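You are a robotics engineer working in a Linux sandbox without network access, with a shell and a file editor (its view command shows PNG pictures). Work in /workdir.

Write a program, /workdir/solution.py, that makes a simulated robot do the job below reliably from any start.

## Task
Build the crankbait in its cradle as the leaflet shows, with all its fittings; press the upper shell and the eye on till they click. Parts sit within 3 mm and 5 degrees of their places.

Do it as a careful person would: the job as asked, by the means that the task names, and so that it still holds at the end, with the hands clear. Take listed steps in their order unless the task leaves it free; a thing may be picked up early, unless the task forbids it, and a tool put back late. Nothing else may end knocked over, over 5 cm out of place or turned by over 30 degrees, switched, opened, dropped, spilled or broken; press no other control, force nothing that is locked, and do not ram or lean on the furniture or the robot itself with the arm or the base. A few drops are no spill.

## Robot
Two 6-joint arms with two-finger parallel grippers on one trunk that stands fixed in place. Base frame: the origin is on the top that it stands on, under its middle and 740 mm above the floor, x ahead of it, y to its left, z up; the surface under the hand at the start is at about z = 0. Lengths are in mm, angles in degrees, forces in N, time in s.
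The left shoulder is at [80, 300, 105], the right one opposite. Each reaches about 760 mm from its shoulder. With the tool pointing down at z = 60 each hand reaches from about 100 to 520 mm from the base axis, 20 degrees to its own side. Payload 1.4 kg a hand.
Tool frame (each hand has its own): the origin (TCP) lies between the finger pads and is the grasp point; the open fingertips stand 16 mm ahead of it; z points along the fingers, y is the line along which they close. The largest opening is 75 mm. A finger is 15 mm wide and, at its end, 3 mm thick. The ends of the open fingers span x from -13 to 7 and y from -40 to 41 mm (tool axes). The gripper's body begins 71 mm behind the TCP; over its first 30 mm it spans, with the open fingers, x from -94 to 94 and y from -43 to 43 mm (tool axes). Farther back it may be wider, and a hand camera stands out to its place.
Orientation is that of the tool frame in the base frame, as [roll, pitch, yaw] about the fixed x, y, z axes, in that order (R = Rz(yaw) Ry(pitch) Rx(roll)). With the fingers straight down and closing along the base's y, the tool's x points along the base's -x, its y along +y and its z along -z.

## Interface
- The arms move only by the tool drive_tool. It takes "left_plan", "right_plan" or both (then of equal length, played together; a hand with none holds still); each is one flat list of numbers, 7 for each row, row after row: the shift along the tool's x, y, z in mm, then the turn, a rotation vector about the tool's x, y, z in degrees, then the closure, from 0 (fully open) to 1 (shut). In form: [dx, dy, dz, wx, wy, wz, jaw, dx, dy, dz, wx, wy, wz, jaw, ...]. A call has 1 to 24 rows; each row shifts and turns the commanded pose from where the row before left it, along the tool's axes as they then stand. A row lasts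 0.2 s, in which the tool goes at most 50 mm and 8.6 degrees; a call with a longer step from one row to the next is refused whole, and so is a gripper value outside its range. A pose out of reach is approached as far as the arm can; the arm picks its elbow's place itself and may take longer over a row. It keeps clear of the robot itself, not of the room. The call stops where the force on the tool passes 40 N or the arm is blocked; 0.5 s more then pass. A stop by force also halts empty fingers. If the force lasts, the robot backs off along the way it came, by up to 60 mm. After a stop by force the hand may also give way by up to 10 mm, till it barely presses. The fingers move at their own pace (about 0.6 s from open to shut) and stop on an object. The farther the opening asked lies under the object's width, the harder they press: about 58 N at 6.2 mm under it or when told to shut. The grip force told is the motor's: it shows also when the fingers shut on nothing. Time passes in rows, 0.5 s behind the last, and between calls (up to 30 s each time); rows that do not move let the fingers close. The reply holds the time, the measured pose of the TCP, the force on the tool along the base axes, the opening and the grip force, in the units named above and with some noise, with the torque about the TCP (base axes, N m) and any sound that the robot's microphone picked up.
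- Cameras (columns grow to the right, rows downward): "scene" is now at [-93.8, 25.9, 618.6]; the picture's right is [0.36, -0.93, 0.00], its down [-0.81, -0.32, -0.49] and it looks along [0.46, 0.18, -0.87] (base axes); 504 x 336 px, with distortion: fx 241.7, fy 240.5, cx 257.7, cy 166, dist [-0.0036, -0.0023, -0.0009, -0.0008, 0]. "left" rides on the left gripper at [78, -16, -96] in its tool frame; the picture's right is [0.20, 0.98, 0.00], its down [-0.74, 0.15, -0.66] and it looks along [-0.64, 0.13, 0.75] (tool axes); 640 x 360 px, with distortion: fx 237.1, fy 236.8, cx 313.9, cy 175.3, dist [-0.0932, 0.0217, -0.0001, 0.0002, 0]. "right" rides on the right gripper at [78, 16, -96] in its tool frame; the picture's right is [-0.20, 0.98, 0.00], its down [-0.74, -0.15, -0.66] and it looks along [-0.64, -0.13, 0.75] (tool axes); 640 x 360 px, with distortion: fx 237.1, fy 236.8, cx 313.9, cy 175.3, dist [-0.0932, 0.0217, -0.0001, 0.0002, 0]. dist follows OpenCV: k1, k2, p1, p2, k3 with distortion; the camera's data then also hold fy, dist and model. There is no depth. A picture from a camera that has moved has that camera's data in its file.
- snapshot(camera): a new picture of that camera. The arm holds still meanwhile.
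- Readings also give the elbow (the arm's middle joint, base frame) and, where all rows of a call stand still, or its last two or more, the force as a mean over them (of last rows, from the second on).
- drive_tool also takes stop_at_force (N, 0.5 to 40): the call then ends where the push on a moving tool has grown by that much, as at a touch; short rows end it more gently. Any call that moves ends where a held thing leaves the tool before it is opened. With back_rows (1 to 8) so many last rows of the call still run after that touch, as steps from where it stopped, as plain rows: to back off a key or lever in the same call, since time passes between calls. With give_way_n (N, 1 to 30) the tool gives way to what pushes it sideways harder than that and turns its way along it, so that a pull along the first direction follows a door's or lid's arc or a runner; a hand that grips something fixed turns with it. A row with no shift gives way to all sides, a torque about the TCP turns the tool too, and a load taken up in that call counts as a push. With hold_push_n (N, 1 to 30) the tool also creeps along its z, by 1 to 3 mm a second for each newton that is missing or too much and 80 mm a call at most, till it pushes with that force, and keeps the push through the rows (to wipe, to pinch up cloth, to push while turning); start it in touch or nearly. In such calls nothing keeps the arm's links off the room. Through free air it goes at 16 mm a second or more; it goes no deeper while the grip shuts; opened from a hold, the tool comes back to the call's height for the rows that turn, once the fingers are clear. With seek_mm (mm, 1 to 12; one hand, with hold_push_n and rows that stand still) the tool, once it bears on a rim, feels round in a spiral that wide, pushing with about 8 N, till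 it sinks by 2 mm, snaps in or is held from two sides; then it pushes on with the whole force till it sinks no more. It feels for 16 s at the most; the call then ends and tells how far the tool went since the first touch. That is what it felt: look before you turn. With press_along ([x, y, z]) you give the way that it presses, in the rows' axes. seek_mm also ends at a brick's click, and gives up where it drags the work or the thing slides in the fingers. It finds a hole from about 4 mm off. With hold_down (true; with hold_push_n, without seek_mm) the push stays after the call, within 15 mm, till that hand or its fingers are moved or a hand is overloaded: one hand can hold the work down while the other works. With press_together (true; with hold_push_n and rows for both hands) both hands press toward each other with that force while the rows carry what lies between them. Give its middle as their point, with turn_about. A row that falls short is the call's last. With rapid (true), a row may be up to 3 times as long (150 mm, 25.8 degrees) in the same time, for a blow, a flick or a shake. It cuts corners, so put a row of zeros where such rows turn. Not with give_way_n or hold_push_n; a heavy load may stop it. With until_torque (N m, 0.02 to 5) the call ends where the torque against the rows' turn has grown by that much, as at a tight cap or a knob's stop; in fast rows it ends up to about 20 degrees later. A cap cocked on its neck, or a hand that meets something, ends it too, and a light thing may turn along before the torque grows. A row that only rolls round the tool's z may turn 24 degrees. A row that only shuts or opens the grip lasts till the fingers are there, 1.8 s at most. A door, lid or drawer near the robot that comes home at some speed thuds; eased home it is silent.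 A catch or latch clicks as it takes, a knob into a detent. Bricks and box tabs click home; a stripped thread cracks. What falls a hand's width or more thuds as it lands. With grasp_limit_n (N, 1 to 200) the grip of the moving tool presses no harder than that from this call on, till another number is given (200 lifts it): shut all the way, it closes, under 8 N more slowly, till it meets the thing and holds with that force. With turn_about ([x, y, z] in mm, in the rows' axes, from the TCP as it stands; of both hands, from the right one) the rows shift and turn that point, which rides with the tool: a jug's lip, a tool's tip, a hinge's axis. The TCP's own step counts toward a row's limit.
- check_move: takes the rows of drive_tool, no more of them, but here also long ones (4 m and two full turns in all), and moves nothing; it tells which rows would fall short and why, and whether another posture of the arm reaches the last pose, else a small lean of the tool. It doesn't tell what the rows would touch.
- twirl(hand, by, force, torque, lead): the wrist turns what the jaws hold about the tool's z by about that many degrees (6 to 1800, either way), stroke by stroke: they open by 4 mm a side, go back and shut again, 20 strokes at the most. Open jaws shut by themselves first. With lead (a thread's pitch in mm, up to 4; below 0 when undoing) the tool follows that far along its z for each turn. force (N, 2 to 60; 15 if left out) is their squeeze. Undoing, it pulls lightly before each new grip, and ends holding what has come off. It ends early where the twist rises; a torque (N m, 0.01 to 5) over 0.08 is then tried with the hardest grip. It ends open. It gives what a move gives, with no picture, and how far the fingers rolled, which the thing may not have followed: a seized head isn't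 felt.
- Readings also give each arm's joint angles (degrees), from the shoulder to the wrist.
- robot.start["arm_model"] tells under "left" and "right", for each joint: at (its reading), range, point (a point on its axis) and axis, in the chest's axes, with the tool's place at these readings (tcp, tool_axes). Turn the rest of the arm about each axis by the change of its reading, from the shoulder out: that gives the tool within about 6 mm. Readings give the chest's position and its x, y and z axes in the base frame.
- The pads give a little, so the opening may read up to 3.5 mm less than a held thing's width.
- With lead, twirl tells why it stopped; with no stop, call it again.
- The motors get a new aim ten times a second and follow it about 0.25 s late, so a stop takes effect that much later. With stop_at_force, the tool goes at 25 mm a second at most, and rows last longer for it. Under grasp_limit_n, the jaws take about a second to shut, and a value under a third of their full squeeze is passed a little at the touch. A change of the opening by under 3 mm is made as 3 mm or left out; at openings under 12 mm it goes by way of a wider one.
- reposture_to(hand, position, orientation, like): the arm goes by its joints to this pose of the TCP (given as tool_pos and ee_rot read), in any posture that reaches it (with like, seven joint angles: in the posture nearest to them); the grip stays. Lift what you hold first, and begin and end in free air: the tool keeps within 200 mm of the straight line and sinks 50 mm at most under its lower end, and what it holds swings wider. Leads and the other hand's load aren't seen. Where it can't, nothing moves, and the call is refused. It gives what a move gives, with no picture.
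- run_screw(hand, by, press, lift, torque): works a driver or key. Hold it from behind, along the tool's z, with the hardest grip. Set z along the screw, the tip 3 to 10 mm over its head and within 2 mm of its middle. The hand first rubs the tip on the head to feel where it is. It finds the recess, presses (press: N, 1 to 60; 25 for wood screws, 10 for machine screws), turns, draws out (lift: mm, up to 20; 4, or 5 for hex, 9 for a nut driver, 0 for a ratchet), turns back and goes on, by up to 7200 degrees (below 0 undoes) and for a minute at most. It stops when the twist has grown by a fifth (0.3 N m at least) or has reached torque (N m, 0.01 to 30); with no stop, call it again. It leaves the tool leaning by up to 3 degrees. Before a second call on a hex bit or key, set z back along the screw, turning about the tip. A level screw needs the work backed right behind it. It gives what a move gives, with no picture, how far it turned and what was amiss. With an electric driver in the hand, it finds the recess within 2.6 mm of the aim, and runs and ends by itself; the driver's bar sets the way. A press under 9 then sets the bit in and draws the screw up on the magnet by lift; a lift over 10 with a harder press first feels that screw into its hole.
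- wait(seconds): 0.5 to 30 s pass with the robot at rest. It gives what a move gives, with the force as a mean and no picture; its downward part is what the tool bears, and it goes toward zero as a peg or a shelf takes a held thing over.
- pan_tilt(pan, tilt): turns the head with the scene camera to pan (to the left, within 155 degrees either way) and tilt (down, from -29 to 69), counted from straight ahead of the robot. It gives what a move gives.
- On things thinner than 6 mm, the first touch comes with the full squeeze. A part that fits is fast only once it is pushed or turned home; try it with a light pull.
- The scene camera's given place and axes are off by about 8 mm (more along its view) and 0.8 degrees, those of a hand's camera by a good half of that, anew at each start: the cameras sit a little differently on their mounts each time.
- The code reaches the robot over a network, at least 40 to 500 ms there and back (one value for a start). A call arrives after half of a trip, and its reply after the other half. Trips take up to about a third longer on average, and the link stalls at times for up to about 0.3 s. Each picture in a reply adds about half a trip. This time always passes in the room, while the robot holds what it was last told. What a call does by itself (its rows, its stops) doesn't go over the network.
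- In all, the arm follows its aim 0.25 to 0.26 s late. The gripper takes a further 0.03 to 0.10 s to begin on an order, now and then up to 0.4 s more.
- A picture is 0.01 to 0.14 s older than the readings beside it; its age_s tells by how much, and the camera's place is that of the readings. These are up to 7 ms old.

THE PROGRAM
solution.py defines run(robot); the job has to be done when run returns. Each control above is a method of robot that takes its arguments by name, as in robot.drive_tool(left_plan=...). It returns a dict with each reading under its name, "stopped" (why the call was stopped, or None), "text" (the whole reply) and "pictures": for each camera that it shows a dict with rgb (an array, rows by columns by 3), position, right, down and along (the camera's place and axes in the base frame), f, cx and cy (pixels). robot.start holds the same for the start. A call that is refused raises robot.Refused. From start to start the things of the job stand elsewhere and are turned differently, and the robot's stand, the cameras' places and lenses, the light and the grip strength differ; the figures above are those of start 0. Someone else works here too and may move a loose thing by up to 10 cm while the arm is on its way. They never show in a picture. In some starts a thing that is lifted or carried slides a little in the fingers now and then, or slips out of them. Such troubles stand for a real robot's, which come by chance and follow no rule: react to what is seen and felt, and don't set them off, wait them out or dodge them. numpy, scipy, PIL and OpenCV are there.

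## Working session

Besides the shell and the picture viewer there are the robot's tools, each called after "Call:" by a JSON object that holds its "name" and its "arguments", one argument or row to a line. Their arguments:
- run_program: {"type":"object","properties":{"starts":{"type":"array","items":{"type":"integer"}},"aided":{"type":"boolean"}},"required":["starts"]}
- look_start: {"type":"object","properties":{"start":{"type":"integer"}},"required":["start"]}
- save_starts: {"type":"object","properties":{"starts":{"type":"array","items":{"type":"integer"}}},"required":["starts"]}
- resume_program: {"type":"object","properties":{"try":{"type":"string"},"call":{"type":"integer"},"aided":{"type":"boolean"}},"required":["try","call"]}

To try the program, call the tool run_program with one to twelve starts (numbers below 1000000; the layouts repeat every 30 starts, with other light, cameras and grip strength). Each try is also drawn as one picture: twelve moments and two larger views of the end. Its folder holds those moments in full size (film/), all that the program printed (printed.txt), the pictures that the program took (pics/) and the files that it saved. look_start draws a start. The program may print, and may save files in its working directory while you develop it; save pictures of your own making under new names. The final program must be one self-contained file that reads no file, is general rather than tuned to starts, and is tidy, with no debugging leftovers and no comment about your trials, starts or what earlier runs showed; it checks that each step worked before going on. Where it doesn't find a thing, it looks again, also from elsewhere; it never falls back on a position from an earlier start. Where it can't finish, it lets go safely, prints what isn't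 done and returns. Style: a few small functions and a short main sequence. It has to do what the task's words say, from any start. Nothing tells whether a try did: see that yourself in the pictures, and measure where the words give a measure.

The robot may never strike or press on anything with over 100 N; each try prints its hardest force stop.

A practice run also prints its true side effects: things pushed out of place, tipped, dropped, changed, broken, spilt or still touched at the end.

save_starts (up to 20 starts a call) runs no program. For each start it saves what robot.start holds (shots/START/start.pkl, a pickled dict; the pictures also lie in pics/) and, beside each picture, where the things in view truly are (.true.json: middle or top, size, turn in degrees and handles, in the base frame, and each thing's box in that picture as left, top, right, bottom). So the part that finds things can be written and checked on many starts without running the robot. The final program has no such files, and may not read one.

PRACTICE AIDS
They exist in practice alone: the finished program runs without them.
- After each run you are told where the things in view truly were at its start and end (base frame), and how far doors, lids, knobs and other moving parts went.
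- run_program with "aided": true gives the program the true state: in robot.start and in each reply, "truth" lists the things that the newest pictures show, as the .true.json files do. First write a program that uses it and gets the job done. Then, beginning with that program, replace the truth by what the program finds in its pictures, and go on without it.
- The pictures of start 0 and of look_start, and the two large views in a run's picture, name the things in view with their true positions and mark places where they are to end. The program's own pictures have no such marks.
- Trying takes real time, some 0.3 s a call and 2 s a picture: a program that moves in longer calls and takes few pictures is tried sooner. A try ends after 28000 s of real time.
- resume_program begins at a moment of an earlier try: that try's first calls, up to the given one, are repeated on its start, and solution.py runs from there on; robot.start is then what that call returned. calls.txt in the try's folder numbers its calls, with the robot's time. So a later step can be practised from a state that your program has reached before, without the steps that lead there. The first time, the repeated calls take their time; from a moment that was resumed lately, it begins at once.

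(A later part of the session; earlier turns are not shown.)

```bash
cd /workdir && cat src/h_plan.py src/i_find.py
```

```text
# ---------------------------------------------------------------- planning

GAP, HOVER = 6, 36
PARKED = np.array([-20, -20, 55, 55, 90, 0])


def hand_cloud():
    """Points on the hand with its fingers shut, and the way that each goes as they open."""
    finger = [(x, y, z) for z in (16, 13, 10, 6, 2, -3, -9, -16, -23, -30, -38)
              for x in np.linspace(7, np.interp(z, [-46, -30, -9, 16], [-70, -47, -27, -4.5]), 5)
              for y in np.linspace(0, GAP + np.interp(z, [-46, -30, -9, 16], [30, 16.2, 7.7, 2.8]), 3)]
    body = [*itertools.product(np.linspace(-90, 7, 9), np.linspace(-52, 52, 9), [-46]),
            *itertools.product((62, 78, 94), (-32, 0, 32), (-80, -112)),
            *np.vstack([level(circle(-44, 0, 42, 8), z) for z in (-100, -150, -200, -250)])]
    return (np.vstack([finger, np.multiply(finger, (1, -1, 1)), body]),
            np.repeat([(0, .5, 0), (0, -.5, 0), (0, 0, 0)], [len(finger), len(finger), len(body)], axis=0))


HAND, SPREAD = hand_cloud()


def sunk(maps, tools, clouds):
    """How deep the points that ride on each tool pose lie under each height map."""
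    points = clouds @ tools[:, :3, :3].swapaxes(1, 2) + tools[:, None, :3, 3]
    k = cells(points)
    return [(heights[k] - points[..., 2]).max(1) for heights in maps]


def effort(arm, tools, widths, ground, hover=HOVER, slack=0):
    """How awkward each tool pose is; infinite where it cannot be had, even with some slack."""
    shape, widths = tools.shape[:-2], np.broadcast_to(widths, tools.shape[:-2]).ravel()
    tools = tools.reshape(-1, 4, 4)
    cost = np.full(len(tools), np.inf)
    likely = np.nonzero((arm.links.solve(tools, rounds=0)[1] > -8) & (tools[:, 2, 2] < -.5))[0]
    for k in np.array_split(likely, len(likely) // 400 + 1):
        q, room = arm.solve(tools[k], 2)
        room = np.minimum(room - 2.5, arm.solve(at(z=hover) @ tools[k], 2)[1]) if hover else room - 2.5
        hard, soft = sunk(ground, tools[k], HAND + widths[k, None, None] * SPREAD)
        steep = np.maximum(-tools[k, 2, :3] @ unit(np.array([-78, 0, 112])), .2)
        awkward = np.minimum(1 / steep ** 2 - 1, 7) + 4 * (1 + tools[k, 2, 2])
        tight = np.maximum([(8 - room) / 3, soft / 4, 2 * hard, (60 - q[:, 2]) / 3 * bool(hover)], 0).sum(0)
        snagged = sum(np.maximum(0, 6 - norm(q - snag, axis=1) / 5) for snag in arm.snags)
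        cost[k] = np.where((room > -slack / 2) & (hard < .1 + slack), awkward + tight + snagged, np.inf)
    return cost.reshape(shape)


def free_stops(part, ground):
    """Poses for a part on the bare mat (spot, yaw), and how tight a place each is."""
    room = cv2.distanceTransform((ground[1] < 3).astype(np.uint8), cv2.DIST_L2, 5)
    spots = np.mgrid[130:460:30, -330:460:30].reshape(2, -1).T
    spots = spots[np.argsort(norm(spots - (200, 0), axis=1))]
    stops = np.array([at(*spot, -part.foot) for spot in spots])[:, None] @ [turn(z=yaw) for yaw in range(0, 360, 15)]
    corners = np.vstack(part.shape.solids)
    body = np.vstack([corners, (corners + corners.mean(0)) / 2])
    room = room[cells(body @ stops[..., :3, :3].swapaxes(-1, -2) + stops[..., None, :3, 3])].min(-1)
    good = np.nonzero(room.max(1) > 12)[0][:36]
    return stops[good], np.where(room > 8, np.maximum(30 - room, 0) / 4, np.inf)[good]


def route(bench, part, aside=False):
    """A part's next move, to its seat or to a stop on the mat.

    Gives the arm, the grip, the poses in which to take and to leave the part, and whether that is its seat.
    """
    ground, holder = bench.ground(part), part.anchor if part.held else None
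    grips = part.grips + ([Grip(inv(part.offset), holder.opening)] if holder else [])
    G, widths, extra = (np.array([getattr(grip, key) for grip in grips]) for key in ('T', 'width', 'cost'))

    def table(poses, wanted, slack=0):
        cost = np.full(poses.shape[:-2] + wanted.shape, np.inf)
        for a, (arm, k) in enumerate(zip(bench.arms, wanted)):
            cost[..., a, k] = effort(arm, poses[..., None, :, :] @ G[k], widths[k], ground, slack=slack) + extra[k] / 2
        return cost

    every = np.ones((2, len(grips)), bool)
    starts, ends = part.twins(part.T), part.twins(at(z=part.rise) @ part.goal)
    take, give = table(starts, every & (not holder), 3 * (part.tries > 6)), table(ends, every)
    if holder:
        take[0, bench.arms.index(holder), -1] = 0
        give[..., -1] = table(ends, take[0] == 0, 4)[..., -1]
    if part.hook:
        entry = table(at(z=part.depth) @ ends @ part.hook.entry, every, 4)
        give = np.maximum(give, np.minimum(entry, give + 15))
    total = take.min(0) + give + 1000 * aside
    seats, bother = len(ends), 25 if part.shape is LIP else 7 if part.slug else 12
    if total.min() > bother + 2:
        stops, tight = free_stops(part, ground)
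        onward = (table(stops, np.isfinite(give.min(0))) + give.min(0)).min((2, 3))
        onward = onward.min(1, keepdims=True) if part.round else onward
        onward = np.minimum(onward, 40 + norm(stops[..., :3, 3] - part.goal[:3, 3], axis=-1) / 20) + tight
        askew = holder or abs(tilt_of(part.T) - 180 * (part.slug and part.T[2, 2] < 0)) > 25
        for tilt in (0, -8, 8, -16, 16, 90, 104) if askew else (0,):
            trouble = bother + (tilt / 10) ** 2 + 40 * (tilt != 0 and part.shape is LIP)
            if trouble > total.min():
                break
            leaning = turn(*tilt * abs(G[0, :3, 1]))
            leave = at(z=part.foot - moved(leaning, part.shape.corners)[:, 2].min()) @ stops @ leaning
            cost = take.min(0) + table(at(z=2) @ leave, np.isfinite(take.min(0)), 4 if holder else 2)
            total = np.concatenate([total, (cost + onward[..., None, None]).reshape(-1, *every.shape) + trouble])
            ends = np.concatenate([ends, leave.reshape(-1, 4, 4)])
    if not np.isfinite(total.min()):
        raise Trouble(f'no hand can move the {part.name}')
    end, a, g = np.unravel_index(total.argmin(), total.shape)
    return bench.arms[a], grips[g], starts[take[:, a, g].argmin()], ends[end], end < seats


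def swing(bench, arm, goal):
    """Takes an arm to joint angles, over what stands on the table."""
    cloud = HAND + arm.opening * SPREAD
    if arm.load:
        cloud = np.vstack([cloud, *(moved(arm.load.offset, solid) for solid in arm.load.shape.solids)])
    start, ground = arm.aim + arm.trim, bench.ground()[1:]
    s = np.linspace(0, 1, 41)[:, None]
    bump, options = np.minimum(1, 6 * np.minimum(s, 1 - s)), []
    for lift in (0, 3, 6, 10, 15, 22, 30, 40):
        path = start + (goal - start) * (np.clip(1.25 * s - .125, 0, 1) if lift else s) - bump * [0, lift, 0, 0, 0, 0]
        path[:, 1] = np.maximum(path[:, 1], min(-50, start[1], goal[1]))
        poses = arm.pose(path)
        away = np.minimum(*(norm(poses[:, :2, 3] - end[:2, 3], axis=1) for end in poses[[0, -1]]))
        depth = sunk(ground, poses, cloud)[0] + np.minimum(8 + away / 2, 30)
        cramp = np.maximum(-arm.links.room(path, poses), 0).sum()
        options.append((np.maximum(depth, 0).sum() + 100 * cramp + lift, lift, path, poses))
    _, _, path, poses = min(options, key=lambda option: option[:2])
    hops = np.array([unstep(inv(a) @ b) for a, b in zip(poses, poses[1:])])
    rows = np.r_[0, np.cumsum(np.maximum(norm(hops[:, :3], axis=1) / 38, norm(hops[:, 3:], axis=1) / 7.5) + 1e-6)]
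    marks = np.linspace(0, rows[-1], int(rows[-1]) + 2)[1:]
    if not arm.play(np.array([np.interp(marks, rows, angles) for angles in path.T]).T):
        raise Trouble(f'the {arm.side} arm was stopped on its way')


def park(bench, arm):
    if not arm.parked:
        swing(bench, arm, PARKED)
        arm.parked = True


def travel(bench, arm, T):
    """Takes a hand to a pose in free air, with the other one out of the way."""
    park(bench, bench.arms[arm is bench.arms[0]])
    swing(bench, arm, arm.solve(T)[0])


def view(bench, point, distance, arms=None, shun=()):
    """Looks at a point from about a distance, and from another side than any of the eyes to shun."""
    ground, options = [bench.ground()[1] + margin for margin in (10, 50)], []
    turned = np.array([hand(0, 0, 0, yaw, lean) for yaw in range(0, 360, 15) for lean in range(-30, 56, 7)])
    for arm, farther, aside in itertools.product(arms or bench.arms, (1, .85, 1.25), (0, -.55, .55)):
        cameras, tools = turned @ arm.mount, turned.copy()
        rays = cameras[:, :3, :3] @ unit(np.array([aside, -.35, 1]))
        tools[:, :3, 3] = point - farther * distance * rays - cameras[:, :3, 3]
        cost = 3 * arm.parked + 8 * abs(farther - 1) + 3 * abs(aside) + 6 * (1 + rays[:, 2])
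        cost += abs(arm.links.solve(tools, rounds=0)[0] - arm.q).max(1) / 100
        for eye in shun:
            apart = .4 if norm((eye - point)[:2]) < 1 else .85
            cost += 12 * np.maximum(0, 1 - norm(rays - unit(point - eye), axis=1) / apart)
        k = cost < min([option[0] for option in options], default=np.inf)
        if k.any():
            cost = cost[k] + effort(arm, tools[k], 75, ground, 0)
            options.append((cost.min(), arm, tools[k][cost.argmin()]))
    cost, arm, T = min(options, key=lambda option: option[0])
    if not np.isfinite(cost):
        raise Trouble('no hand camera can look there')
    travel(bench, arm, T)
    return bench.look(arm)


# ---------------------------------------------------------------- finding the things

GRID = np.stack(np.mgrid[-150:750:2, -750:850:2], -1)
WORK = ((GRID > (110, -560)) & (GRID < (570, 620))).all(-1)
# How far a part may seem to be from its seat: sideways, in height, in tilt and in yaw.
LEEWAY = {LOWER: (2, 1.6, 3, 3), WEIGHT: (2.5, 4, 20, 1), RATTLE: (2.5, 4, 20, 1), HANGER: (1.4, 1.6, 7, 5),
          LIP: (2.4, 1.8, 4.5, 4.5), FIN: (1.8, 1.3, 3, 4), UPPER: (2.5, 3.8, 3, 3), EYE: (2, 3.6, 14, 1)}


def from_above(picture, colour=COLOURS[0]):
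    """Where on the grid, at the boards' height, a picture shows a colour or anything at all."""
    if picture.above is None:
        hue, points = picture.hues().copy(), np.dstack([GRID, np.full(WORK.shape, 12)])
        for shape, T, _ in picture.screens[:2]:
            for solid in shape.solids:
                cv2.fillConvexPoly(hue, cv2.convexHull(picture.pixels(moved(T, solid)).astype(np.int32)), (np.nan,) * 2)
        hue[[0, -1]] = hue[:, [0, -1]] = np.nan
        hue = np.nan_to_num(sample(hue, np.array([picture.pixels(row) for row in points])), nan=99)
        near = norm(points - picture.eye, axis=2) < 560
        picture.above = [np.packbits(near & within(hue, each), 1) for each in COLOURS]
    return np.unpackbits(picture.above[COLOURS.index(colour)], 1) > 0


def depth_in(mask):
    return 2 * np.minimum(cv2.distanceTransform(mask.astype(np.uint8), cv2.DIST_L2, 5), 1000)


def chart(bench):
    """Maps the clutter, once as it must be kept off and once with room to spare.

    All that is neither mat nor known rises steeply, the leaflet leans back from
    its long foot, and a wall may stand where the mat ends.
    """
    shown, mat, wood = masks = np.zeros((3, *WORK.shape), bool)
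    for picture in bench.pictures:
        masks |= [from_above(picture, colour) for colour in COLOURS[:3]]
    bench.explained = bench.explained | (grown(bench.solid()[::2, ::2], 6) > 0)
    odd = ~(mat | wood | bench.explained)
    heights = np.minimum(3 * depth_in(odd), np.where(shown, 130, 70))
    foot = (cv2.blur(np.float32(odd), (61, 3)) > .8) & (GRID[..., 0] > 410)
    leaflet = cv2.dilate(np.uint8(np.maximum.accumulate(foot)), np.ones((5, 81)))
    bench.boards = grown(depth_in(wood & ~mat), 1) > 3
    rails = 18 * (bench.boards & (bench.solid([bench.board])[::2, ::2] < 0))
    heights = np.max([heights, rails, np.minimum(5.5 * np.cumsum(leaflet, 0), 380)], 0)
    wall = 10 * (GRID[0, mat.sum(0) > 60, 1].min(initial=-450) - GRID[..., 1])
    clutter = [np.maximum(.8 * heights - 20, wall + 400), np.maximum(heights, wall + 1050)]
    bench.clutter = np.float32(clutter).repeat(2, 1).repeat(2, 2)


def sharp(picture):
    return from_above(picture) & (norm(GRID - picture.eye[:2], axis=2) < 270)


def survey(bench, zone, pictures=()):
    """Looks from above at every spot of a zone that the pictures lack, and gives the new ones as they come."""
    unseen = zone & ~np.any([sharp(picture) for picture in pictures], axis=0)
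    for arm in sorted(bench.arms, key=lambda arm: arm.parked):
        while (gaps := depth_in(unseen) * (GRID[..., 1] * arm.links.points[0, 1] > -5000)).max() > 14:
            point = GRID[np.unravel_index(gaps.argmax(), gaps.shape)]
            unseen &= norm(GRID - point, axis=2) > 40
            with contextlib.suppress(Trouble):
                picture = view(bench, np.r_[point, 0], 300, [arm])
                unseen &= ~sharp(picture)
                yield picture


def stencils(shape, yaw):
    """Two filters that average over a shape's outline from above, and over a band around it."""
    solids = [moved(turn(z=yaw), solid - shape.middle)[:, 1::-1] / 2 for solid in shape.solids + shape.supports]
    half = int(abs(np.vstack(solids)).max()) + 9
    inside = np.zeros((2 * half + 1,) * 2, np.float32)
    for solid in solids:
        cv2.fillConvexPoly(inside, cv2.convexHull((solid + half + .5).astype(np.int32)), 1)
    around = grown(inside, 8) - grown(inside, 4)
    return inside / inside.sum(), around / around.sum()


def clues(bench, thing, pictures):
    """Where the pictures show a patch of a thing's colour and size on bare ground: points and yaws, best first."""
    others = [part for part in bench.parts if part is not thing and thing.host and not (part.placed and part.shell)]
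    area = np.s_[90:400, 60:720]
    allowed = (WORK & (grown(bench.solid(others)[::2, ::2], 2) < 0))[area]
    cradle = (bench.solid([bench.cradle], thing)[::2, ::2][area] > 0) & (thing.shape.colour is not GREY)
    like, bare, total = np.zeros((3, *allowed.shape), np.float32)
    for picture in pictures:
        shown, mat, wood, patch = (from_above(picture, colour)[area] for colour in (*COLOURS[:3], thing.shape.colour))
        weight = shown / (((GRID[area] - picture.eye[:2]) ** 2 @ [1, 1]) / 200 ** 2 + 1) ** 2
        like += weight * patch
        bare += weight * ((mat | wood | cradle) & ~patch)
        total += weight
    like, bare = like / (total + .01), (bare + .005) / (total + .01)
    yaws = [0] if thing.round else range(0, 180, 15)
    answers = np.array([cv2.filter2D(like, -1, inside) * cv2.filter2D(bare, -1, around) ** (4 if thing.small else 2)
                        for yaw in yaws for inside, around in [stencils(thing.shape, yaw)]])
    top = cv2.GaussianBlur(answers.max(0), (0, 0), 1)
    peaks = np.argwhere((top > .03) & (top == cv2.dilate(top, np.ones((9 if thing.small else 41,) * 2))) & allowed)
    return [(np.r_[GRID[area][i, j], 12], yaws[answers[:, i, j].argmax()])
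            for i, j in sorted(peaks, key=lambda k: -top[tuple(k)])]


def stances(thing, yaw):
    """The ways in which a thing may lie at about a yaw, in one list for each side that it may rest on."""
    if thing.round:
        return [[at()], [turn(z=yaw) @ turn(y=90) for yaw in range(0, 180, 30)]]
    sides = [[(0, 0), (14, 0), (-14, 0), (0, 7), (0, -7)]] if thing.shell else [[(0, 0)], [(90, 0)]][:1 + (thing.shape is LIP)]
    return [[turn(z=yaw + quarter + off) @ turn(*tilt) for quarter in range(0, 360, 90 if thing.shape is BOARD else 180)
             for off in (-6, 0, 6) for tilt in tilts] for tilts in sides]


def lying(thing, stance, floor, eye, point):
    """A thing's pose when it lies in a stance on the floor, behind a point as seen from an eye."""
    T = stance @ at(*-thing.shape.middle)
    rise = -moved(T, thing.shape.corners)[:, 2].min()
    for z in np.arange(40., -1, -2):
        middle = eye + (point - eye) * (z + rise - eye[2]) / (point[2] - eye[2])
        if floor[cells(middle)] > z - 1.5:
            break
    return at(*middle) @ T


def match(bench, thing, pictures, point, yaw):
    """The fits of a thing about a point, in the two pictures that show it best, unless another part is known there."""
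    floor = bench.floor(thing) if isinstance(thing, Part) else np.zeros(CELLS)
    outline = moved(at(*point, yaw), 1.2 * (thing.shape.corners - thing.shape.middle))
    pictures = sorted(pictures, key=lambda picture: -picture.shows(outline).mean() ** 3 / norm(point - picture.eye))
    sigmas, reach = ((8, 8, 6, 3, 3, 12), 14) if thing.small else ((15, 15, 10, 8, 8, 8), 16)
    fits = [locate(picture, thing.shape, [lying(thing, stance, floor, picture.eye, point) for stance in side], sigmas, reach)
            for picture in pictures[:2] for side in stances(thing, yaw)]
    others = [other.middle for other in bench.parts if other.known and other.small and other is not thing]
    return [found for found in fits if found.score > SURE
            and not (thing.small and any(norm(moved(found.T, thing.shape.middle) - other) < 9 for other in others))]


def spot(bench, thing, pictures, tries=2):
    """The fits of a thing anywhere in the pictures."""
    return [found for clue in clues(bench, thing, pictures)[:tries] for found in match(bench, thing, pictures, *clue)]


def sightings(bench, part, picture):
    """The poses that a picture allows for a part: near the one it had or, if it is loose, elsewhere."""
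    fits = [locate(picture, part.shape, [part.T], (5, 5, 5, 6, 6, 8), 16)]
    if best(fits).score < .9:
        fits += match(bench, part, [picture], part.middle, yaw_of(part.T))
        if best(fits).score < .62:
            fits += spot(bench, part, [picture])
    return [found for found in fits if found.score > max(SURE, best(fits).score - .25)]


def confirm(picture, part, first):
    """How well a picture from another side bears out a fit."""
    cov = 2 * first.cov + spread(.7, .7, .7, .5, .5, .5)
    found = locate(picture, part.shape, [first.T], cov, 20 if part.small else 12)
    change = unstep(inv(first.T) @ found.T)
    found.score = np.sqrt(found.score * first.score) - change @ np.linalg.solve(cov, change) / 500
    return found


def examine(bench, part):
    """Fixes a loose part's pose from two sides; false if it is not in sight there."""
    eyes, fits = [], []
    for count in range(4):
        picture = view(bench, part.middle, 150 if part.small else 210, shun=eyes[-1:])
        found = best(confirm(picture, part, first) for first in fits)
        if found.score > (.65 if part.slug else .5):
            part.put(found.T)
            return True
        eyes, aim, fits = [picture.eye], part.middle, sightings(bench, part, picture)
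        if fits:
            part.put(best(fits).T)
            fits = fits if norm(part.middle - aim) < 50 else []
        elif count:
            break
    return False


def seated(bench, part):
    """Whether two or more slanting views together show a part in its seat."""
    eyes, views = [part.middle + UP], []
    while len(views) < 3 and len(eyes) < 6:
        picture = view(bench, part.middle, 150 if part.small else 210, shun=eyes)
        eyes.append(picture.eye)
        if not bench.oriented:
            check_cradle(bench, picture.arm)
            continue
        views.append((picture, part.shape))
        if len(views) > 1:
            found = fit(views, part.goal, spread(1.5, 1.5, 2, 4, 4, 3))
            turned = inv(part.goal) @ found.T
            miss = moved(turned, part.shape.middle) - part.shape.middle
            off = [norm(miss[:2]), abs(miss[2]), tilt_of(turned), 0 if part.round else abs(yaw_of(turned))]
            if found.score > .5 and np.less(off, LEEWAY[part.whole]).all():
                return True
    return False


def candidates(bench, part):
    """Poses in which to look for a part: the one it had, then those that a new survey shows."""
    if part.known:
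        yield part.T
    part.forget()
    bench.pictures = []
    take_stock(bench)
    if part.on_board is not None and bench.board.known and not part.grip:
        yield bench.board.T @ part.on_board
    fits = [best(match(bench, part, bench.pictures, *clue)) for clue in clues(bench, part, bench.pictures)[:6]]
    yield from [found.T for found in sorted(fits, key=lambda found: -found.score)[:3] if found.score]


def find(bench, part):
    """Makes sure where a part lies, and how."""
    for T in candidates(bench, part):
        part.put(T)
        if examine(bench, part):
            return chart(bench)
    for other in bench.parts:
        if other.whole is part.whole and other.anchor is None:
            other.forget()
    part.doubt()
    raise Trouble(f'the {part.name} is not to be found')


def level_off(bench, part):
    """If a part seems to rest flat on something, takes that to be exactly so."""
    T, middle, floor = part.T, part.middle, bench.floor(part)
    axis = T[:3, abs(T[2, :3]).argmax()]
    askew = np.degrees(np.cross(axis * np.sign(axis[2]), UP))
    T = at(*middle) @ turn(*askew) @ at(*-middle) @ T
    foot = moved(T, part.shape.corners)[:, 2].min()
    under = np.r_[0, np.maximum(floor[cells(middle + level(circle(0, 0, 12, 12), 0))] - .3, 0).round()]
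    rest = under[abs(under - foot).argmin()]
    part.flat = norm(askew) < (9 if part.round else 3) and abs(rest - foot) < (6 if part.slug else 3.5) and not part.shell
    if part.flat:
        part.put(at(z=rest - foot) @ T)


def landmark(bench, thing, pictures):
    """Looks for the cradle or the board in the pictures, and marks it if a closer look bears it out."""
    bare = .7 if bench.parts[0].anchor is thing else 1
    for clue in clues(bench, thing, pictures)[:2]:
        found = best(match(bench, thing, pictures, *clue))
        if found.score > .6 * bare:
            picture = view(bench, moved(found.T, thing.shape.middle), 250)
            found = best(spot(bench, thing, [picture]))
            if found.score > .75 * bare and (thing is bench.cradle
                                             or locate(picture, RINGS, [found.T], [1] * 6, 1).score > .6):
                bench.mark(thing, at(*found.T[:2, 3], 0, yaw_of(found.T)))
                bench.stage(picture, picture.arm)
                return bench.sight(picture.arm, picture, thing)
    return False


def find_cradle(bench):
    middle = WORK & (abs(GRID[..., 1]) < 200) & (abs(GRID[..., 0] - 330) < 80)
    for picture in itertools.chain(survey(bench, middle), survey(bench, WORK)):
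        if landmark(bench, bench.cradle, [picture]):
            return
    raise Trouble('the cradle is not to be found')


def check_cradle(bench, arm):
    """Makes sure that the cradle stands where it stood."""
    view(bench, bench.cradle.middle, 250, [arm])
    if not bench.cradle.seen:
        shells = [part for part in bench.parts if part.shell and part.placed]
        for part in shells:
            part.doubt()
            part.placed = part is not shells[-1]
        find_cradle(bench)
        raise Trouble('the cradle has been moved')


def take_stock(bench):
    """Looks over the whole table, and finds the board if it is not where it was."""
    pictures, going_on, board_seen = bench.pictures, bool(bench.pictures), False
    for picture in survey(bench, WORK, pictures):
        pictures.append(picture)
        board_seen |= bench.board.seen
        if going_on:
            chart(bench)
    if not board_seen:
        landmark(bench, bench.board, pictures)
    for picture in pictures:
        picture.camera, picture.above = picture.arm.pose(picture.q) @ picture.arm.mount, None
    chart(bench)


def get_bearings(bench):
    """Learns the arms' errors at the cradle, then where everything lies."""
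    chart(bench)
    find_cradle(bench)
    for arm in sorted(bench.arms, key=lambda arm: arm.parked):
        for distance in (300, 220, 170):
            shun = [picture.eye for picture in bench.pictures[-1:]]
            bench.pictures.append(view(bench, bench.cradle.middle, distance, [arm], shun))
            chart(bench)
    take_stock(bench)
    for part in sorted(bench.parts, key=lambda part: (part.on_board is None, part.small)):
        if part.on_board is not None and bench.board.known:
            part.anchor, part.offset, part.flat = bench.board, part.on_board, True
        elif (found := best(spot(bench, part, bench.pictures, 3 if part.small else 1))).score:
            part.put(found.T)
    chart(bench)
```

```bash
cd /workdir && cat src/j_skills.py src/z_main.py x_common.py x8.py; cat lv.py | head -80; cat rq.py
```

```text
# ---------------------------------------------------------------- handling the parts

def calibrate(arm):
    """Finds where a camera truly sits on its hand, from how the fingers show."""
    views, T = [], inv(arm.mount)
    for opening in (75, 50, 25):
        arm.set_jaws(opening)
        picture = arm.snapshot()
        picture.camera = at()
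        views.append((picture, fingers(arm.opening)))
    cov = upright(T, 4, 4, 8, .4, .4, .4)
    firsts = [locate(*views[-1], [at(z=z) @ T], cov, 20).T for z in range(-25, 26, 5)]
    arm.mount = inv(best(fit(views, first, cov, (6, 4, 3, 2, 1.5), T) for first in firsts).T)


def refit(bench, arm, part, reach):
    """Fits a lying part anew from where the hand is."""
    sigmas = (reach / 4, reach / 4, *((.1, .1, .1) if part.flat else (3, 3, 3)), reach / 3)
    found = locate(bench.look(arm), part.shape, [part.T], sigmas, reach)
    if found.score < SURE:
        raise Trouble(f'the {part.name} is not where it was')
    part.put(found.T, part.anchor)


def in_hand(offset, *sigmas):
    """A spread along the tool's axes and about the pads, told in the axes of what they hold."""
    J = np.array([unstep(inv(offset) @ PADS @ step(d) @ inv(PADS) @ offset) for d in .01 * np.eye(6)]).T / .01
    return J @ spread(*sigmas) @ J.T


def clamped(part, swing=0):
    """A part's pose in the tool frame as the pads allow it: slid along them or swung about them, and no more."""
    slip = unstep(inv(PADS) @ part.offset @ part.grip.T @ PADS) * [1, 0, 1, 0, 1, 0]
    return PADS @ turn(y=swing) @ step(slip) @ inv(PADS) @ inv(part.grip.T)


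def track(bench, arm):
    """Sees how a part sits in the fingers. Slugs mirror false edges, so it takes more to move them."""
    part, picture = arm.load, bench.look(arm)
    twist = 1 if part.shape is LIP else 3
    cov = in_hand(part.offset, *((.7, .7, .1, .1, .1, 1) if part.slug else (.3, .5, .3, 1, 3, twist)))
    found = fit([(picture, part.shape)], part.T, cov, (2.5, 2, 1.5), arm.T @ clamped(part))
    if found.score < .85:
        swung = [arm.T @ clamped(part, swing) for swing in range(-24, 25, 8)]
        slid = locate(picture, part.shape, swung, in_hand(part.offset, 2.5, .5, 2.5, 1, 6, twist), 10)
        if min(slid.score, slid.score * slid.count / max(found.count, 1)) > found.score + (.25 if part.slug else .08):
            found = slid
    if found.score > (.62 if part.slug else .5):
        part.put(found.T, arm)
    return picture


def release(bench, arm):
    """Stops pushing, lets a part settle between the loosened fingers, and lifts them clear."""
    part, arm.load, opening = arm.load, None, arm.opening
    arm.play([arm.q] * 2)
    if part:
        part.put(part.T)
        arm.set_jaws(opening + 4.5)
    arm.gape = opening + 2 * GAP
    rise(arm)


def rise(arm):
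    for height in (HOVER, HOVER / 2, HOVER / 4):
        if arm.solve(at(z=height) @ arm.T)[1] > -1:
            return arm.move(at(z=height) @ arm.T, 8)


def descend(arm, T):
    """Goes down to a pose, and makes up for how far the hand lags."""
    lag = 0
    for _ in range(3):
        arm.move(at(z=-lag) @ T, 5)
        if arm.T[2, 3] - T[2, 3] < .7:
            break
        lag += min(arm.T[2, 3] - T[2, 3], 1.5)


def pick(bench, part):
    arm, grip, pose, _, _ = route(bench, part)
    part.put(pose, part.anchor)
    arm.set_jaws(grip.width + 2 * GAP)
    travel(bench, arm, at(z=HOVER) @ part.T @ grip.T)
    refit(bench, arm, part, 20)
    arm.settle(at(z=18) @ part.T @ grip.T)
    refit(bench, arm, part, 8)
    descend(arm, part.T @ grip.T)
    arm.set_jaws(0, 45)
    if not .4 * grip.width < arm.opening or abs(arm.opening - grip.width + 1.5) > (7 if part.shell else 3):
        release(bench, arm)
        raise Trouble(f'the fingers missed the {part.name}')
    bench.look(arm)
    part.offset = step(unstep(inv(arm.T) @ part.T @ grip.T) * [1, 0, 1, 0, 1, 0]) @ inv(grip.T)
    part.anchor, part.grip, part.flat, part.clicks = arm, grip, False, bench.clicks
    arm.load, arm.gripping = part, arm.opening
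    rise(arm)
    track(bench, arm)


class Seat:
    """The place that a held part goes to, and the tool poses over it."""

    def __init__(self, part, T, host=None):
        self.part, self.host, self.offset = part, host, inv(host.T) @ T if host else T

    @property
    def T(self):
        return self.host.T @ self.offset if self.host else self.offset

    def over(self, z, entry=np.eye(4)):
        return at(z=z) @ self.T @ entry @ inv(self.part.offset)

    def miss(self):
        return (self.part.T - self.T)[:3, 3]


def watch(bench, arm):
    return bench.look(arm) if arm.load.shape.colour in (GREY, BRASS) else track(bench, arm)


def hover(bench, arm, T):
    """Takes a hand over the cradle, and looks where that is."""
    travel(bench, arm, T)
    (track if arm.load else Bench.look)(bench, arm)
    if not bench.oriented:
        check_cradle(bench, arm)
        travel(bench, arm, T)


def line_up(bench, arm, seat, *place, leeway=.7):
    """Brings a held part to a place over its seat, till the camera shows it there."""
    for _ in range(4):
        arm.settle(seat.over(*place))
        watch(bench, arm)
        if norm(((seat.over(*place) - arm.T) @ seat.part.offset)[:2, 3]) < leeway:
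            break


def hook_in(bench, arm, part, seat, attempt):
    """Dips one corner of a part into its recess, pushes it into the corner there, and levels it.

    A part that has not caught slides on past its seat under that push.
    """
    entries = [step(unstep(part.hook.entry) * share) for share in (1, .7, .45)]
    entry = next((E for E in entries if arm.solve(seat.over(part.depth, E))[1] > 1), entries[-1])
    line_up(bench, arm, seat, part.depth + 3, entry, leeway=.9)
    push, dip = 2.5 * seat.T[:3, :3] @ part.hook.way - UP, seat.over(part.depth - 3.8 - attempt, entry)
    arm.bear(moved(part.offset, part.hook.corner), (dip, 0 * UP, 6), (dip, push, 6), (dip, push, 2),
             (seat.over(max(part.depth - 6, 0)), push, 6), (seat.over(0), push, 4))
    watch(bench, arm)
    miss = seat.miss()
    return norm(miss[:2]) < (4 if part.shape is LIP else 2.1) and miss[2] < max(part.depth - 6, 2.6)


def work_in(bench, arm, part, seat):
    """Lowers a part into its seat with a wiggle. If it stands on the rim instead, that shows how deep it is held."""
    line_up(bench, arm, seat, part.depth + 4)
    arm.move(seat.over(part.depth - 1), 2)
    arm.wiggle(seat.over(max(part.depth - 5, part.rise - 1.5)))
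    ray = unit(seat.T[:3, 3] - watch(bench, arm).eye)
    if part.shape is EYE:
        return norm(seat.miss()[:2]) < 1.8
    if seat.miss()[2] > part.depth - 1.6:
        part.put(at(*ray * np.clip(.7 * (part.depth - seat.miss()[2]) / ray[2], -2, 2)) @ part.T, arm)
        return False
    arm.wiggle(seat.over(part.rise - 1.5))
    watch(bench, arm)
    return seat.miss()[2] < part.depth - (6 if part.spots else 4)


def insert(bench, arm, part, end):
    """Brings a held part over its seat and puts it in; false if it will not go."""
    seat = Seat(part, at(z=-part.rise) @ end, part.host)
    for attempt in range(3):
        hover(bench, arm, seat.over(HOVER))
        went = hook_in(bench, arm, part, seat, attempt) if part.hook else work_in(bench, arm, part, seat)
        if went or bench.snapped(part):
            release(bench, arm)
            part.doubt()
            return True
        arm.play([arm.q] * 2)
        rise(arm)
    return False


def set_down(bench, arm, part, end):
    seat = Seat(part, end)
    travel(bench, arm, seat.over(HOVER / 2))
    track(bench, arm)
    arm.settle(seat.over(5))
    track(bench, arm)
    arm.move(seat.over(-4), 1.5)
    release(bench, arm)


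def lay_aside(bench, part):
    arm, _, _, end, _ = route(bench, part, aside=True)
    set_down(bench, arm, part, end)


def press(bench, part, spot):
    """Pushes on a spot of a part with the shut fingers; true once the part has clicked."""
    x, y, z = point = moved(part.goal, [*spot, part.shape.corners[:, 2].max()])
    tools = np.array([pinch(x, y, z, z, yaw, lean) for yaw in range(0, 360, 15) for lean in range(-30, 41, 5)])
    ground = bench.ground()
    costs = np.array([effort(arm, at(z=6) @ tools, -2 * GAP, ground) + 10 * (1 + tools[:, 2, 2]) + arm.parked
                      for arm in bench.arms])
    a, k = np.unravel_index(costs.argmin(), costs.shape)
    if not np.isfinite(costs[a, k]):
        raise Trouble(f'no hand can press the {part.name}')
    arm, aim, tip = bench.arms[a], inv(part.goal) @ tools[k], moved(inv(tools[k]), point)
    arm.set_jaws(0, 30)
    hover(bench, arm, at(z=HOVER) @ part.goal @ aim)
    arm.settle(at(z=9) @ part.goal @ aim)
    bench.look(arm)
    touch = at(z=-1) @ part.goal @ aim
    for force in (17, 31):
        arm.bear(tip, (touch, 0 * UP, 6), (touch, -force * UP, 8), (touch, -force * UP, 5), (touch, 0 * UP, 5))
        if bench.snapped(part):
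            break
    rise(arm)
    return bench.snapped(part)


# ---------------------------------------------------------------- the job

def recover(bench):
    """After trouble: lifts the hands clear, and keeps them from the postures in which they met it."""
    for arm in bench.arms:
        if not arm.parked and arm.T[2, 3] < 90:
            arm.snags.append(arm.q)
            with contextlib.suppress(Trouble):
                rise(arm)


def accept(bench, part):
    """Takes a part to be done. A shell is a landmark from then on."""
    part.placed = True
    if part.shell:
        bench.mark(part, part.goal)
    for arm in bench.arms:
        arm.snags.clear()


def fetch(bench, part):
    if not (part.flat and part.anchor is bench.board):
        find(bench, part)
        level_off(bench, part)
    pick(bench, part)


def place(bench, part):
    """Takes a held part to its seat, or to the mat where that cannot be done with this grip."""
    arm, _, _, end, seat = route(bench, part, part.balked)
    if seat:
        part.balked = not insert(bench, arm, part, end)
        return
    set_down(bench, arm, part, end)
    if part.balked:
        part.balked = False
        for other in bench.parts:
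            if other.placed and (other is part.host or part.shape is UPPER):
                other.doubt()


def advance(bench, part):
    """Brings a part one step nearer to being done."""
    for arm in bench.arms:
        if arm.load and arm.load is not part:
            lay_aside(bench, arm.load)
    if part.held:
        place(bench, part)
    elif bench.snapped(part):
        accept(bench, part)
    elif part.balked or not part.inserted or not seated(bench, part):
        fetch(bench, part)
        place(bench, part)
    elif part.spots and not any(press(bench, part, spot) for spot in part.spots):
        part.balked = True
    else:
        accept(bench, part)


def assemble(bench):
    while part := next((part for part in bench.parts if not part.placed), None):
        part.tries += 1
        if part.tries > 18:
            raise Trouble(f'the {part.name} would not go in')
        try:
            advance(bench, part)
        except Trouble as trouble:
            print(f'{trouble}; trying again')
            part.flat = False
            recover(bench)


def withdraw(bench):
    """Sets down what a hand still holds, and takes both hands away."""
    for arm in bench.arms:
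        with contextlib.suppress(Trouble):
            if arm.load:
                lay_aside(bench, arm.load)
        with contextlib.suppress(Trouble):
            park(bench, arm)


def run(robot):
    bench = Bench(robot)
    try:
        for arm in bench.arms:
            calibrate(arm)
        get_bearings(bench)
        assemble(bench)
    except Trouble as trouble:
        print(f'Stopped: {trouble}. Not done:', ', '.join(part.name for part in bench.parts if not part.placed))
    withdraw(bench)


import pickle, time, traceback, sys
np.set_printoptions(precision=1,suppress=True,linewidth=200)
CAP=900; TAG=['']; PEND=[]; OUT=[]; SAID=['']
_print=print
def print(*a):
    s=' '.join(str(x) for x in a)
    if s!=SAID[0]: _print(s)
    SAID[0]=s
def log(e,keep=False):
    if not OUT: OUT.append(open('log.pkl','wb'))
    PEND.append(e)
    while len(PEND)>12: pickle.dump(PEND.pop(0),OUT[0])
    OUT[0].flush()
def dump():
    while PEND: pickle.dump(PEND.pop(0),OUT[0])
    OUT[0].flush()
class Cap(Exception): pass
class Spy:
    """counts calls, keeps texts and truth"""
    def __init__(s,robot,n=0): s.robot,s.start,s.n,s.truth,s.Refused=robot,robot.start,n,[],robot.Refused
    def __getattr__(s,name):
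        if name.startswith('__'): raise AttributeError(name)
        def call(**kw):
            if s.n>=CAP: raise Cap()
            r=getattr(s.robot,name)(**kw); s.n+=1
            if name=='snapshot': s.truth=r.get('truth') or []
            else: s.last=r
            log(dict(kind=name,n=s.n,tag=TAG[0],kw=kw,where=sys._getframe(2).f_code.co_name+'<'+sys._getframe(3).f_code.co_name,r={k:v for k,v in r.items() if k not in('pictures','truth')}))
            if r.get('stopped') or 'heard' in r['text']: print('  #%d'%s.n,str(r.get('stopped') or '')[17:60],*[l[:50] for l in r['text'].split('\n') if 'heard' in l])
            return r
        return call
def note_(bench,text): log(dict(kind='note',n=bench.robot.n,tag=TAG[0],text=text))
_look=Bench.look
def _logged(bench,arm):
    p=_look(bench,arm)
    e=dict(kind='look',n=bench.robot.n,tag=TAG[0],where=sys._getframe(1).f_code.co_name+'<'+sys._getframe(2).f_code.co_name+'<'+sys._getframe(3).f_code.co_name,side=arm.side,rgb=cv2.imencode('.png',p.rgb)[1],cal=(p.focal,p.centre,p.lens),camera=p.camera,tool=arm.T,q=arm.q,aim=arm.aim+arm.trim,opening=arm.opening,push=arm.push,
        T={t.name:t.T for t in bench.known()},seen=[t.name for t in bench.things if t.seen],truth=bench.robot.truth,fits=[],grip=arm.load.grip.T if arm.load else None)
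    log(e); p.fits=e['fits']; return p
Bench.look=_logged
_locate=locate; _fit=fit
WSUNK,RSUNK,WLOOSE=WEIGHT.sunk,RATTLE.sunk,WEIGHT.loose
def note(picture,shape,f,guess):
    if hasattr(picture,'fits'): picture.fits.append(([k for k,v in globals().items() if v is shape][:1],f.T,f.score,f.count,guess))
    return f
def locate(picture,shape,guesses,cov,*a,**k): return note(picture,shape,_locate(picture,shape,guesses,cov,*a,**k),guesses[0])
def fit(views,T,*a,**k):
    f=_fit(views,T,*a,**k)
    return note(*views[-1],f,T) if sys._getframe(1).f_code.co_name in('track','seated') else f
_advance=advance; _run=run
def advance(bench,part):
    if TAG[0]!=part.name: _print('#%d'%bench.robot.n,part.name,end='; ')
    TAG[0]=part.name; _advance(bench,part)
def spied(name,show):
    f=globals()[name]
    def g(bench,*a):
        r=f(bench,*a); t=show(r,*a); note_(bench,name+' '+t)
        if r is not None and not r: _print(name[:4]+'-',end=' ')
        return r
    globals()[name]=g
for _n in('hook_in','work_in'): spied(_n,lambda r,arm,part,seat,*_: '%s %s q %s'%(bool(r),seat.T[:3,:3].T@seat.miss(),arm.q.round()))
spied('seated',lambda r,part: str(r)); spied('press',lambda r,part,spot: '%s %s'%(r,spot))
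spied('set_down',lambda r,*a: _print('aside',end=' ') or '')
def run(robot):
    robot=Spy(robot); log(dict(kind='start',n=-1,tag='',start=robot.start))
    try: _run(robot)
    except Cap: print('cap')
    except Exception: print(traceback.format_exc()[-700:])
CAP=800
"""lv.py run [first_call last_call] : list looks; with v: montage of crops about the fingertips; f: full frames"""
from dev import *
SH={'cradle':CRADLE,'board':BOARD,'lower':LOWER,'upper':UPPER,'weight':WEIGHT,'rattle':RATTLE,'hanger':HANGER,'lip':LIP,'fin':FIN,'eye':EYE}
exec(open('x_truth.py').read()); WSUNK,RSUNK,WLOOSE=WEIGHT.sunk,RATTLE.sunk,WEIGHT.loose
def load(run):
    f=open(sorted(glob.glob(f'runs/{run}*/log.pkl'),key=len)[0],'rb'); L=[]
    try:
        while True: L.append(pickle.load(f))
    except (EOFError,pickle.UnpicklingError): pass
    return L[0] if isinstance(L[0],list) else L
def pic_of(e):
    p=Picture(dict(rgb=e['rgb'] if e['rgb'].ndim==3 else cv2.imdecode(e['rgb'],1),f=e['cal'][0][0],fy=e['cal'][0][1],cx=e['cal'][1][0],cy=e['cal'][1][1],dist=e['cal'][2],right=[1,0,0],down=[0,1,0],along=[0,0,1],position=[0,0,0]),e['camera'])
    p.screens=[(fingers(e['opening']),e['tool'],1),(palm(e['opening']),e['tool'],1)]+[(SH[k.split()[0]],T,-1 if 'shell' in k else .5) for k,T in e['T'].items()]
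    return p
def truth_of(e,name,near):
    n=NAMES.get(name) or NAMES.get(name[:-2]); L=[t for t in e['truth'] if t['name']==n]
    return min(L,key=lambda t:norm(t['centre']-near)) if L else None
if __name__=='__main__':
    L=load(sys.argv[1]); a,b=int(sys.argv[2]),int(sys.argv[3]); mode=sys.argv[4] if len(sys.argv)>4 else ''; ims=[]
    for e in L:
        if not a<=e['n']<=b: continue
        if e['kind']=='note': print('  >>',e['text']); continue
        if e['kind']!='look':
            if 'c' in mode and e['kind']!='snapshot':
                r=e['r']; side='left' if 'left_plan' in e['kw'] else 'right'; print('     #%d'%e['n'],e['kind'],side,len(e['kw'].get(side+'_plan',[]))//7,'t',r['clock'],r[side+'_tool_pos'],'F',r[side+'_contact_force'],'open',r[side+'_opening'],r[side+'_grasp_force'],r['stopped'] or '')
            continue
        fits=[f for f in e['fits'] if f[0] and {'WLOOSE':'WEIGHT','WSUNK':'WEIGHT','RSUNK':'RATTLE'}.get(f[0][0],f[0][0]).lower()==e['tag'].split(' ')[0]]; txt=''
        if fits:
            f=fits[-1]; t=truth_of(e,e['tag'],f[1][:3,3]); txt='fit %s y%.1f t%.1f s%.2f n%d'%(f[1][:3,3].round(1),yaw_of(f[1]),tilt_of(f[1]),f[2],f[3])
            if t: txt+=' true %s y%d t%d'%([int(x) for x in t['centre']],t['yaw'],t['tilt'])
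        if 'q' not in mode: print('#%d'%e['n'],e['tag'],e['where'],e['side'][0],'tip',moved(e['tool'],[1,0,16]).round(1),'o%.1f F%.1f'%(e['opening'],e['push']),''.join(s[0] for s in e['seen']),txt)
        if 'v' in mode or 'f' in mode:
            p=pic_of(e); last={}
            for f in e['fits']:
                if f[0] and f[2]>.2: last[f[0][0]]=f[1]
            items=[(globals()[k],T) for k,T in last.items()] if 'n' not in mode else []
            if 'f' in mode: im=draw(p,items,1)
            else:
                c=p.pixels(fits[-1][1][:3,3]) if fits and 'p' in mode else p.pixels(moved(e['tool'],[0,0,22])); im=draw(p,items,1 if 'w' in mode else 2,(c,*((400,280) if 'w' in mode else (200,140))),.8)
            cv2.putText(im,'%d %s'%(e['n'],e['where'].split('<')[0]),(3,14),0,.5,(0,255,255),1); ims.append(im)
    if ims:
        if os.path.exists('v/a.png'): os.remove('v/a.png')
        mont(ims,'v/a.png',2 if 'f' in mode else 4 if len(ims)>6 else 3)
"""rq.py: replays with the source of context 10's start up to a call, and keeps the bench"""
import sys,glob,os,pickle,json,time
import numpy as np
from mont import mont
SRC=os.environ.get('SRC','src')
for f in sorted(glob.glob(SRC+'/[a-z]_*.py')): exec(compile(open(f).read(),f,'exec'))
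np.set_printoptions(precision=1,suppress=True,linewidth=200)
src=open('rp.py').read(); exec(src[src.index('def entries'):src.index("if __name__")])
def replay(run,n):
    R=Replay(run,n); R.hw=1e9; box=[]; init=Bench.__init__
    Bench.__init__=lambda s,r: (init(s,r),box.append(s))[0]
    try: globals()['run'](R)
    except End as e: print(e)
    Bench.__init__=init; return box[0]
def maps(b,f='v/a.png'):
    g=b.ground(); im=np.hstack([cv2.applyColorMap(np.uint8(np.clip(np.sqrt(np.maximum(h[150:,::-1][::-1],0))*20,0,255)),cv2.COLORMAP_JET)[::1,::1] for h in g]); cv2.imwrite(f,np.vstack(np.hsplit(im,2)))
```

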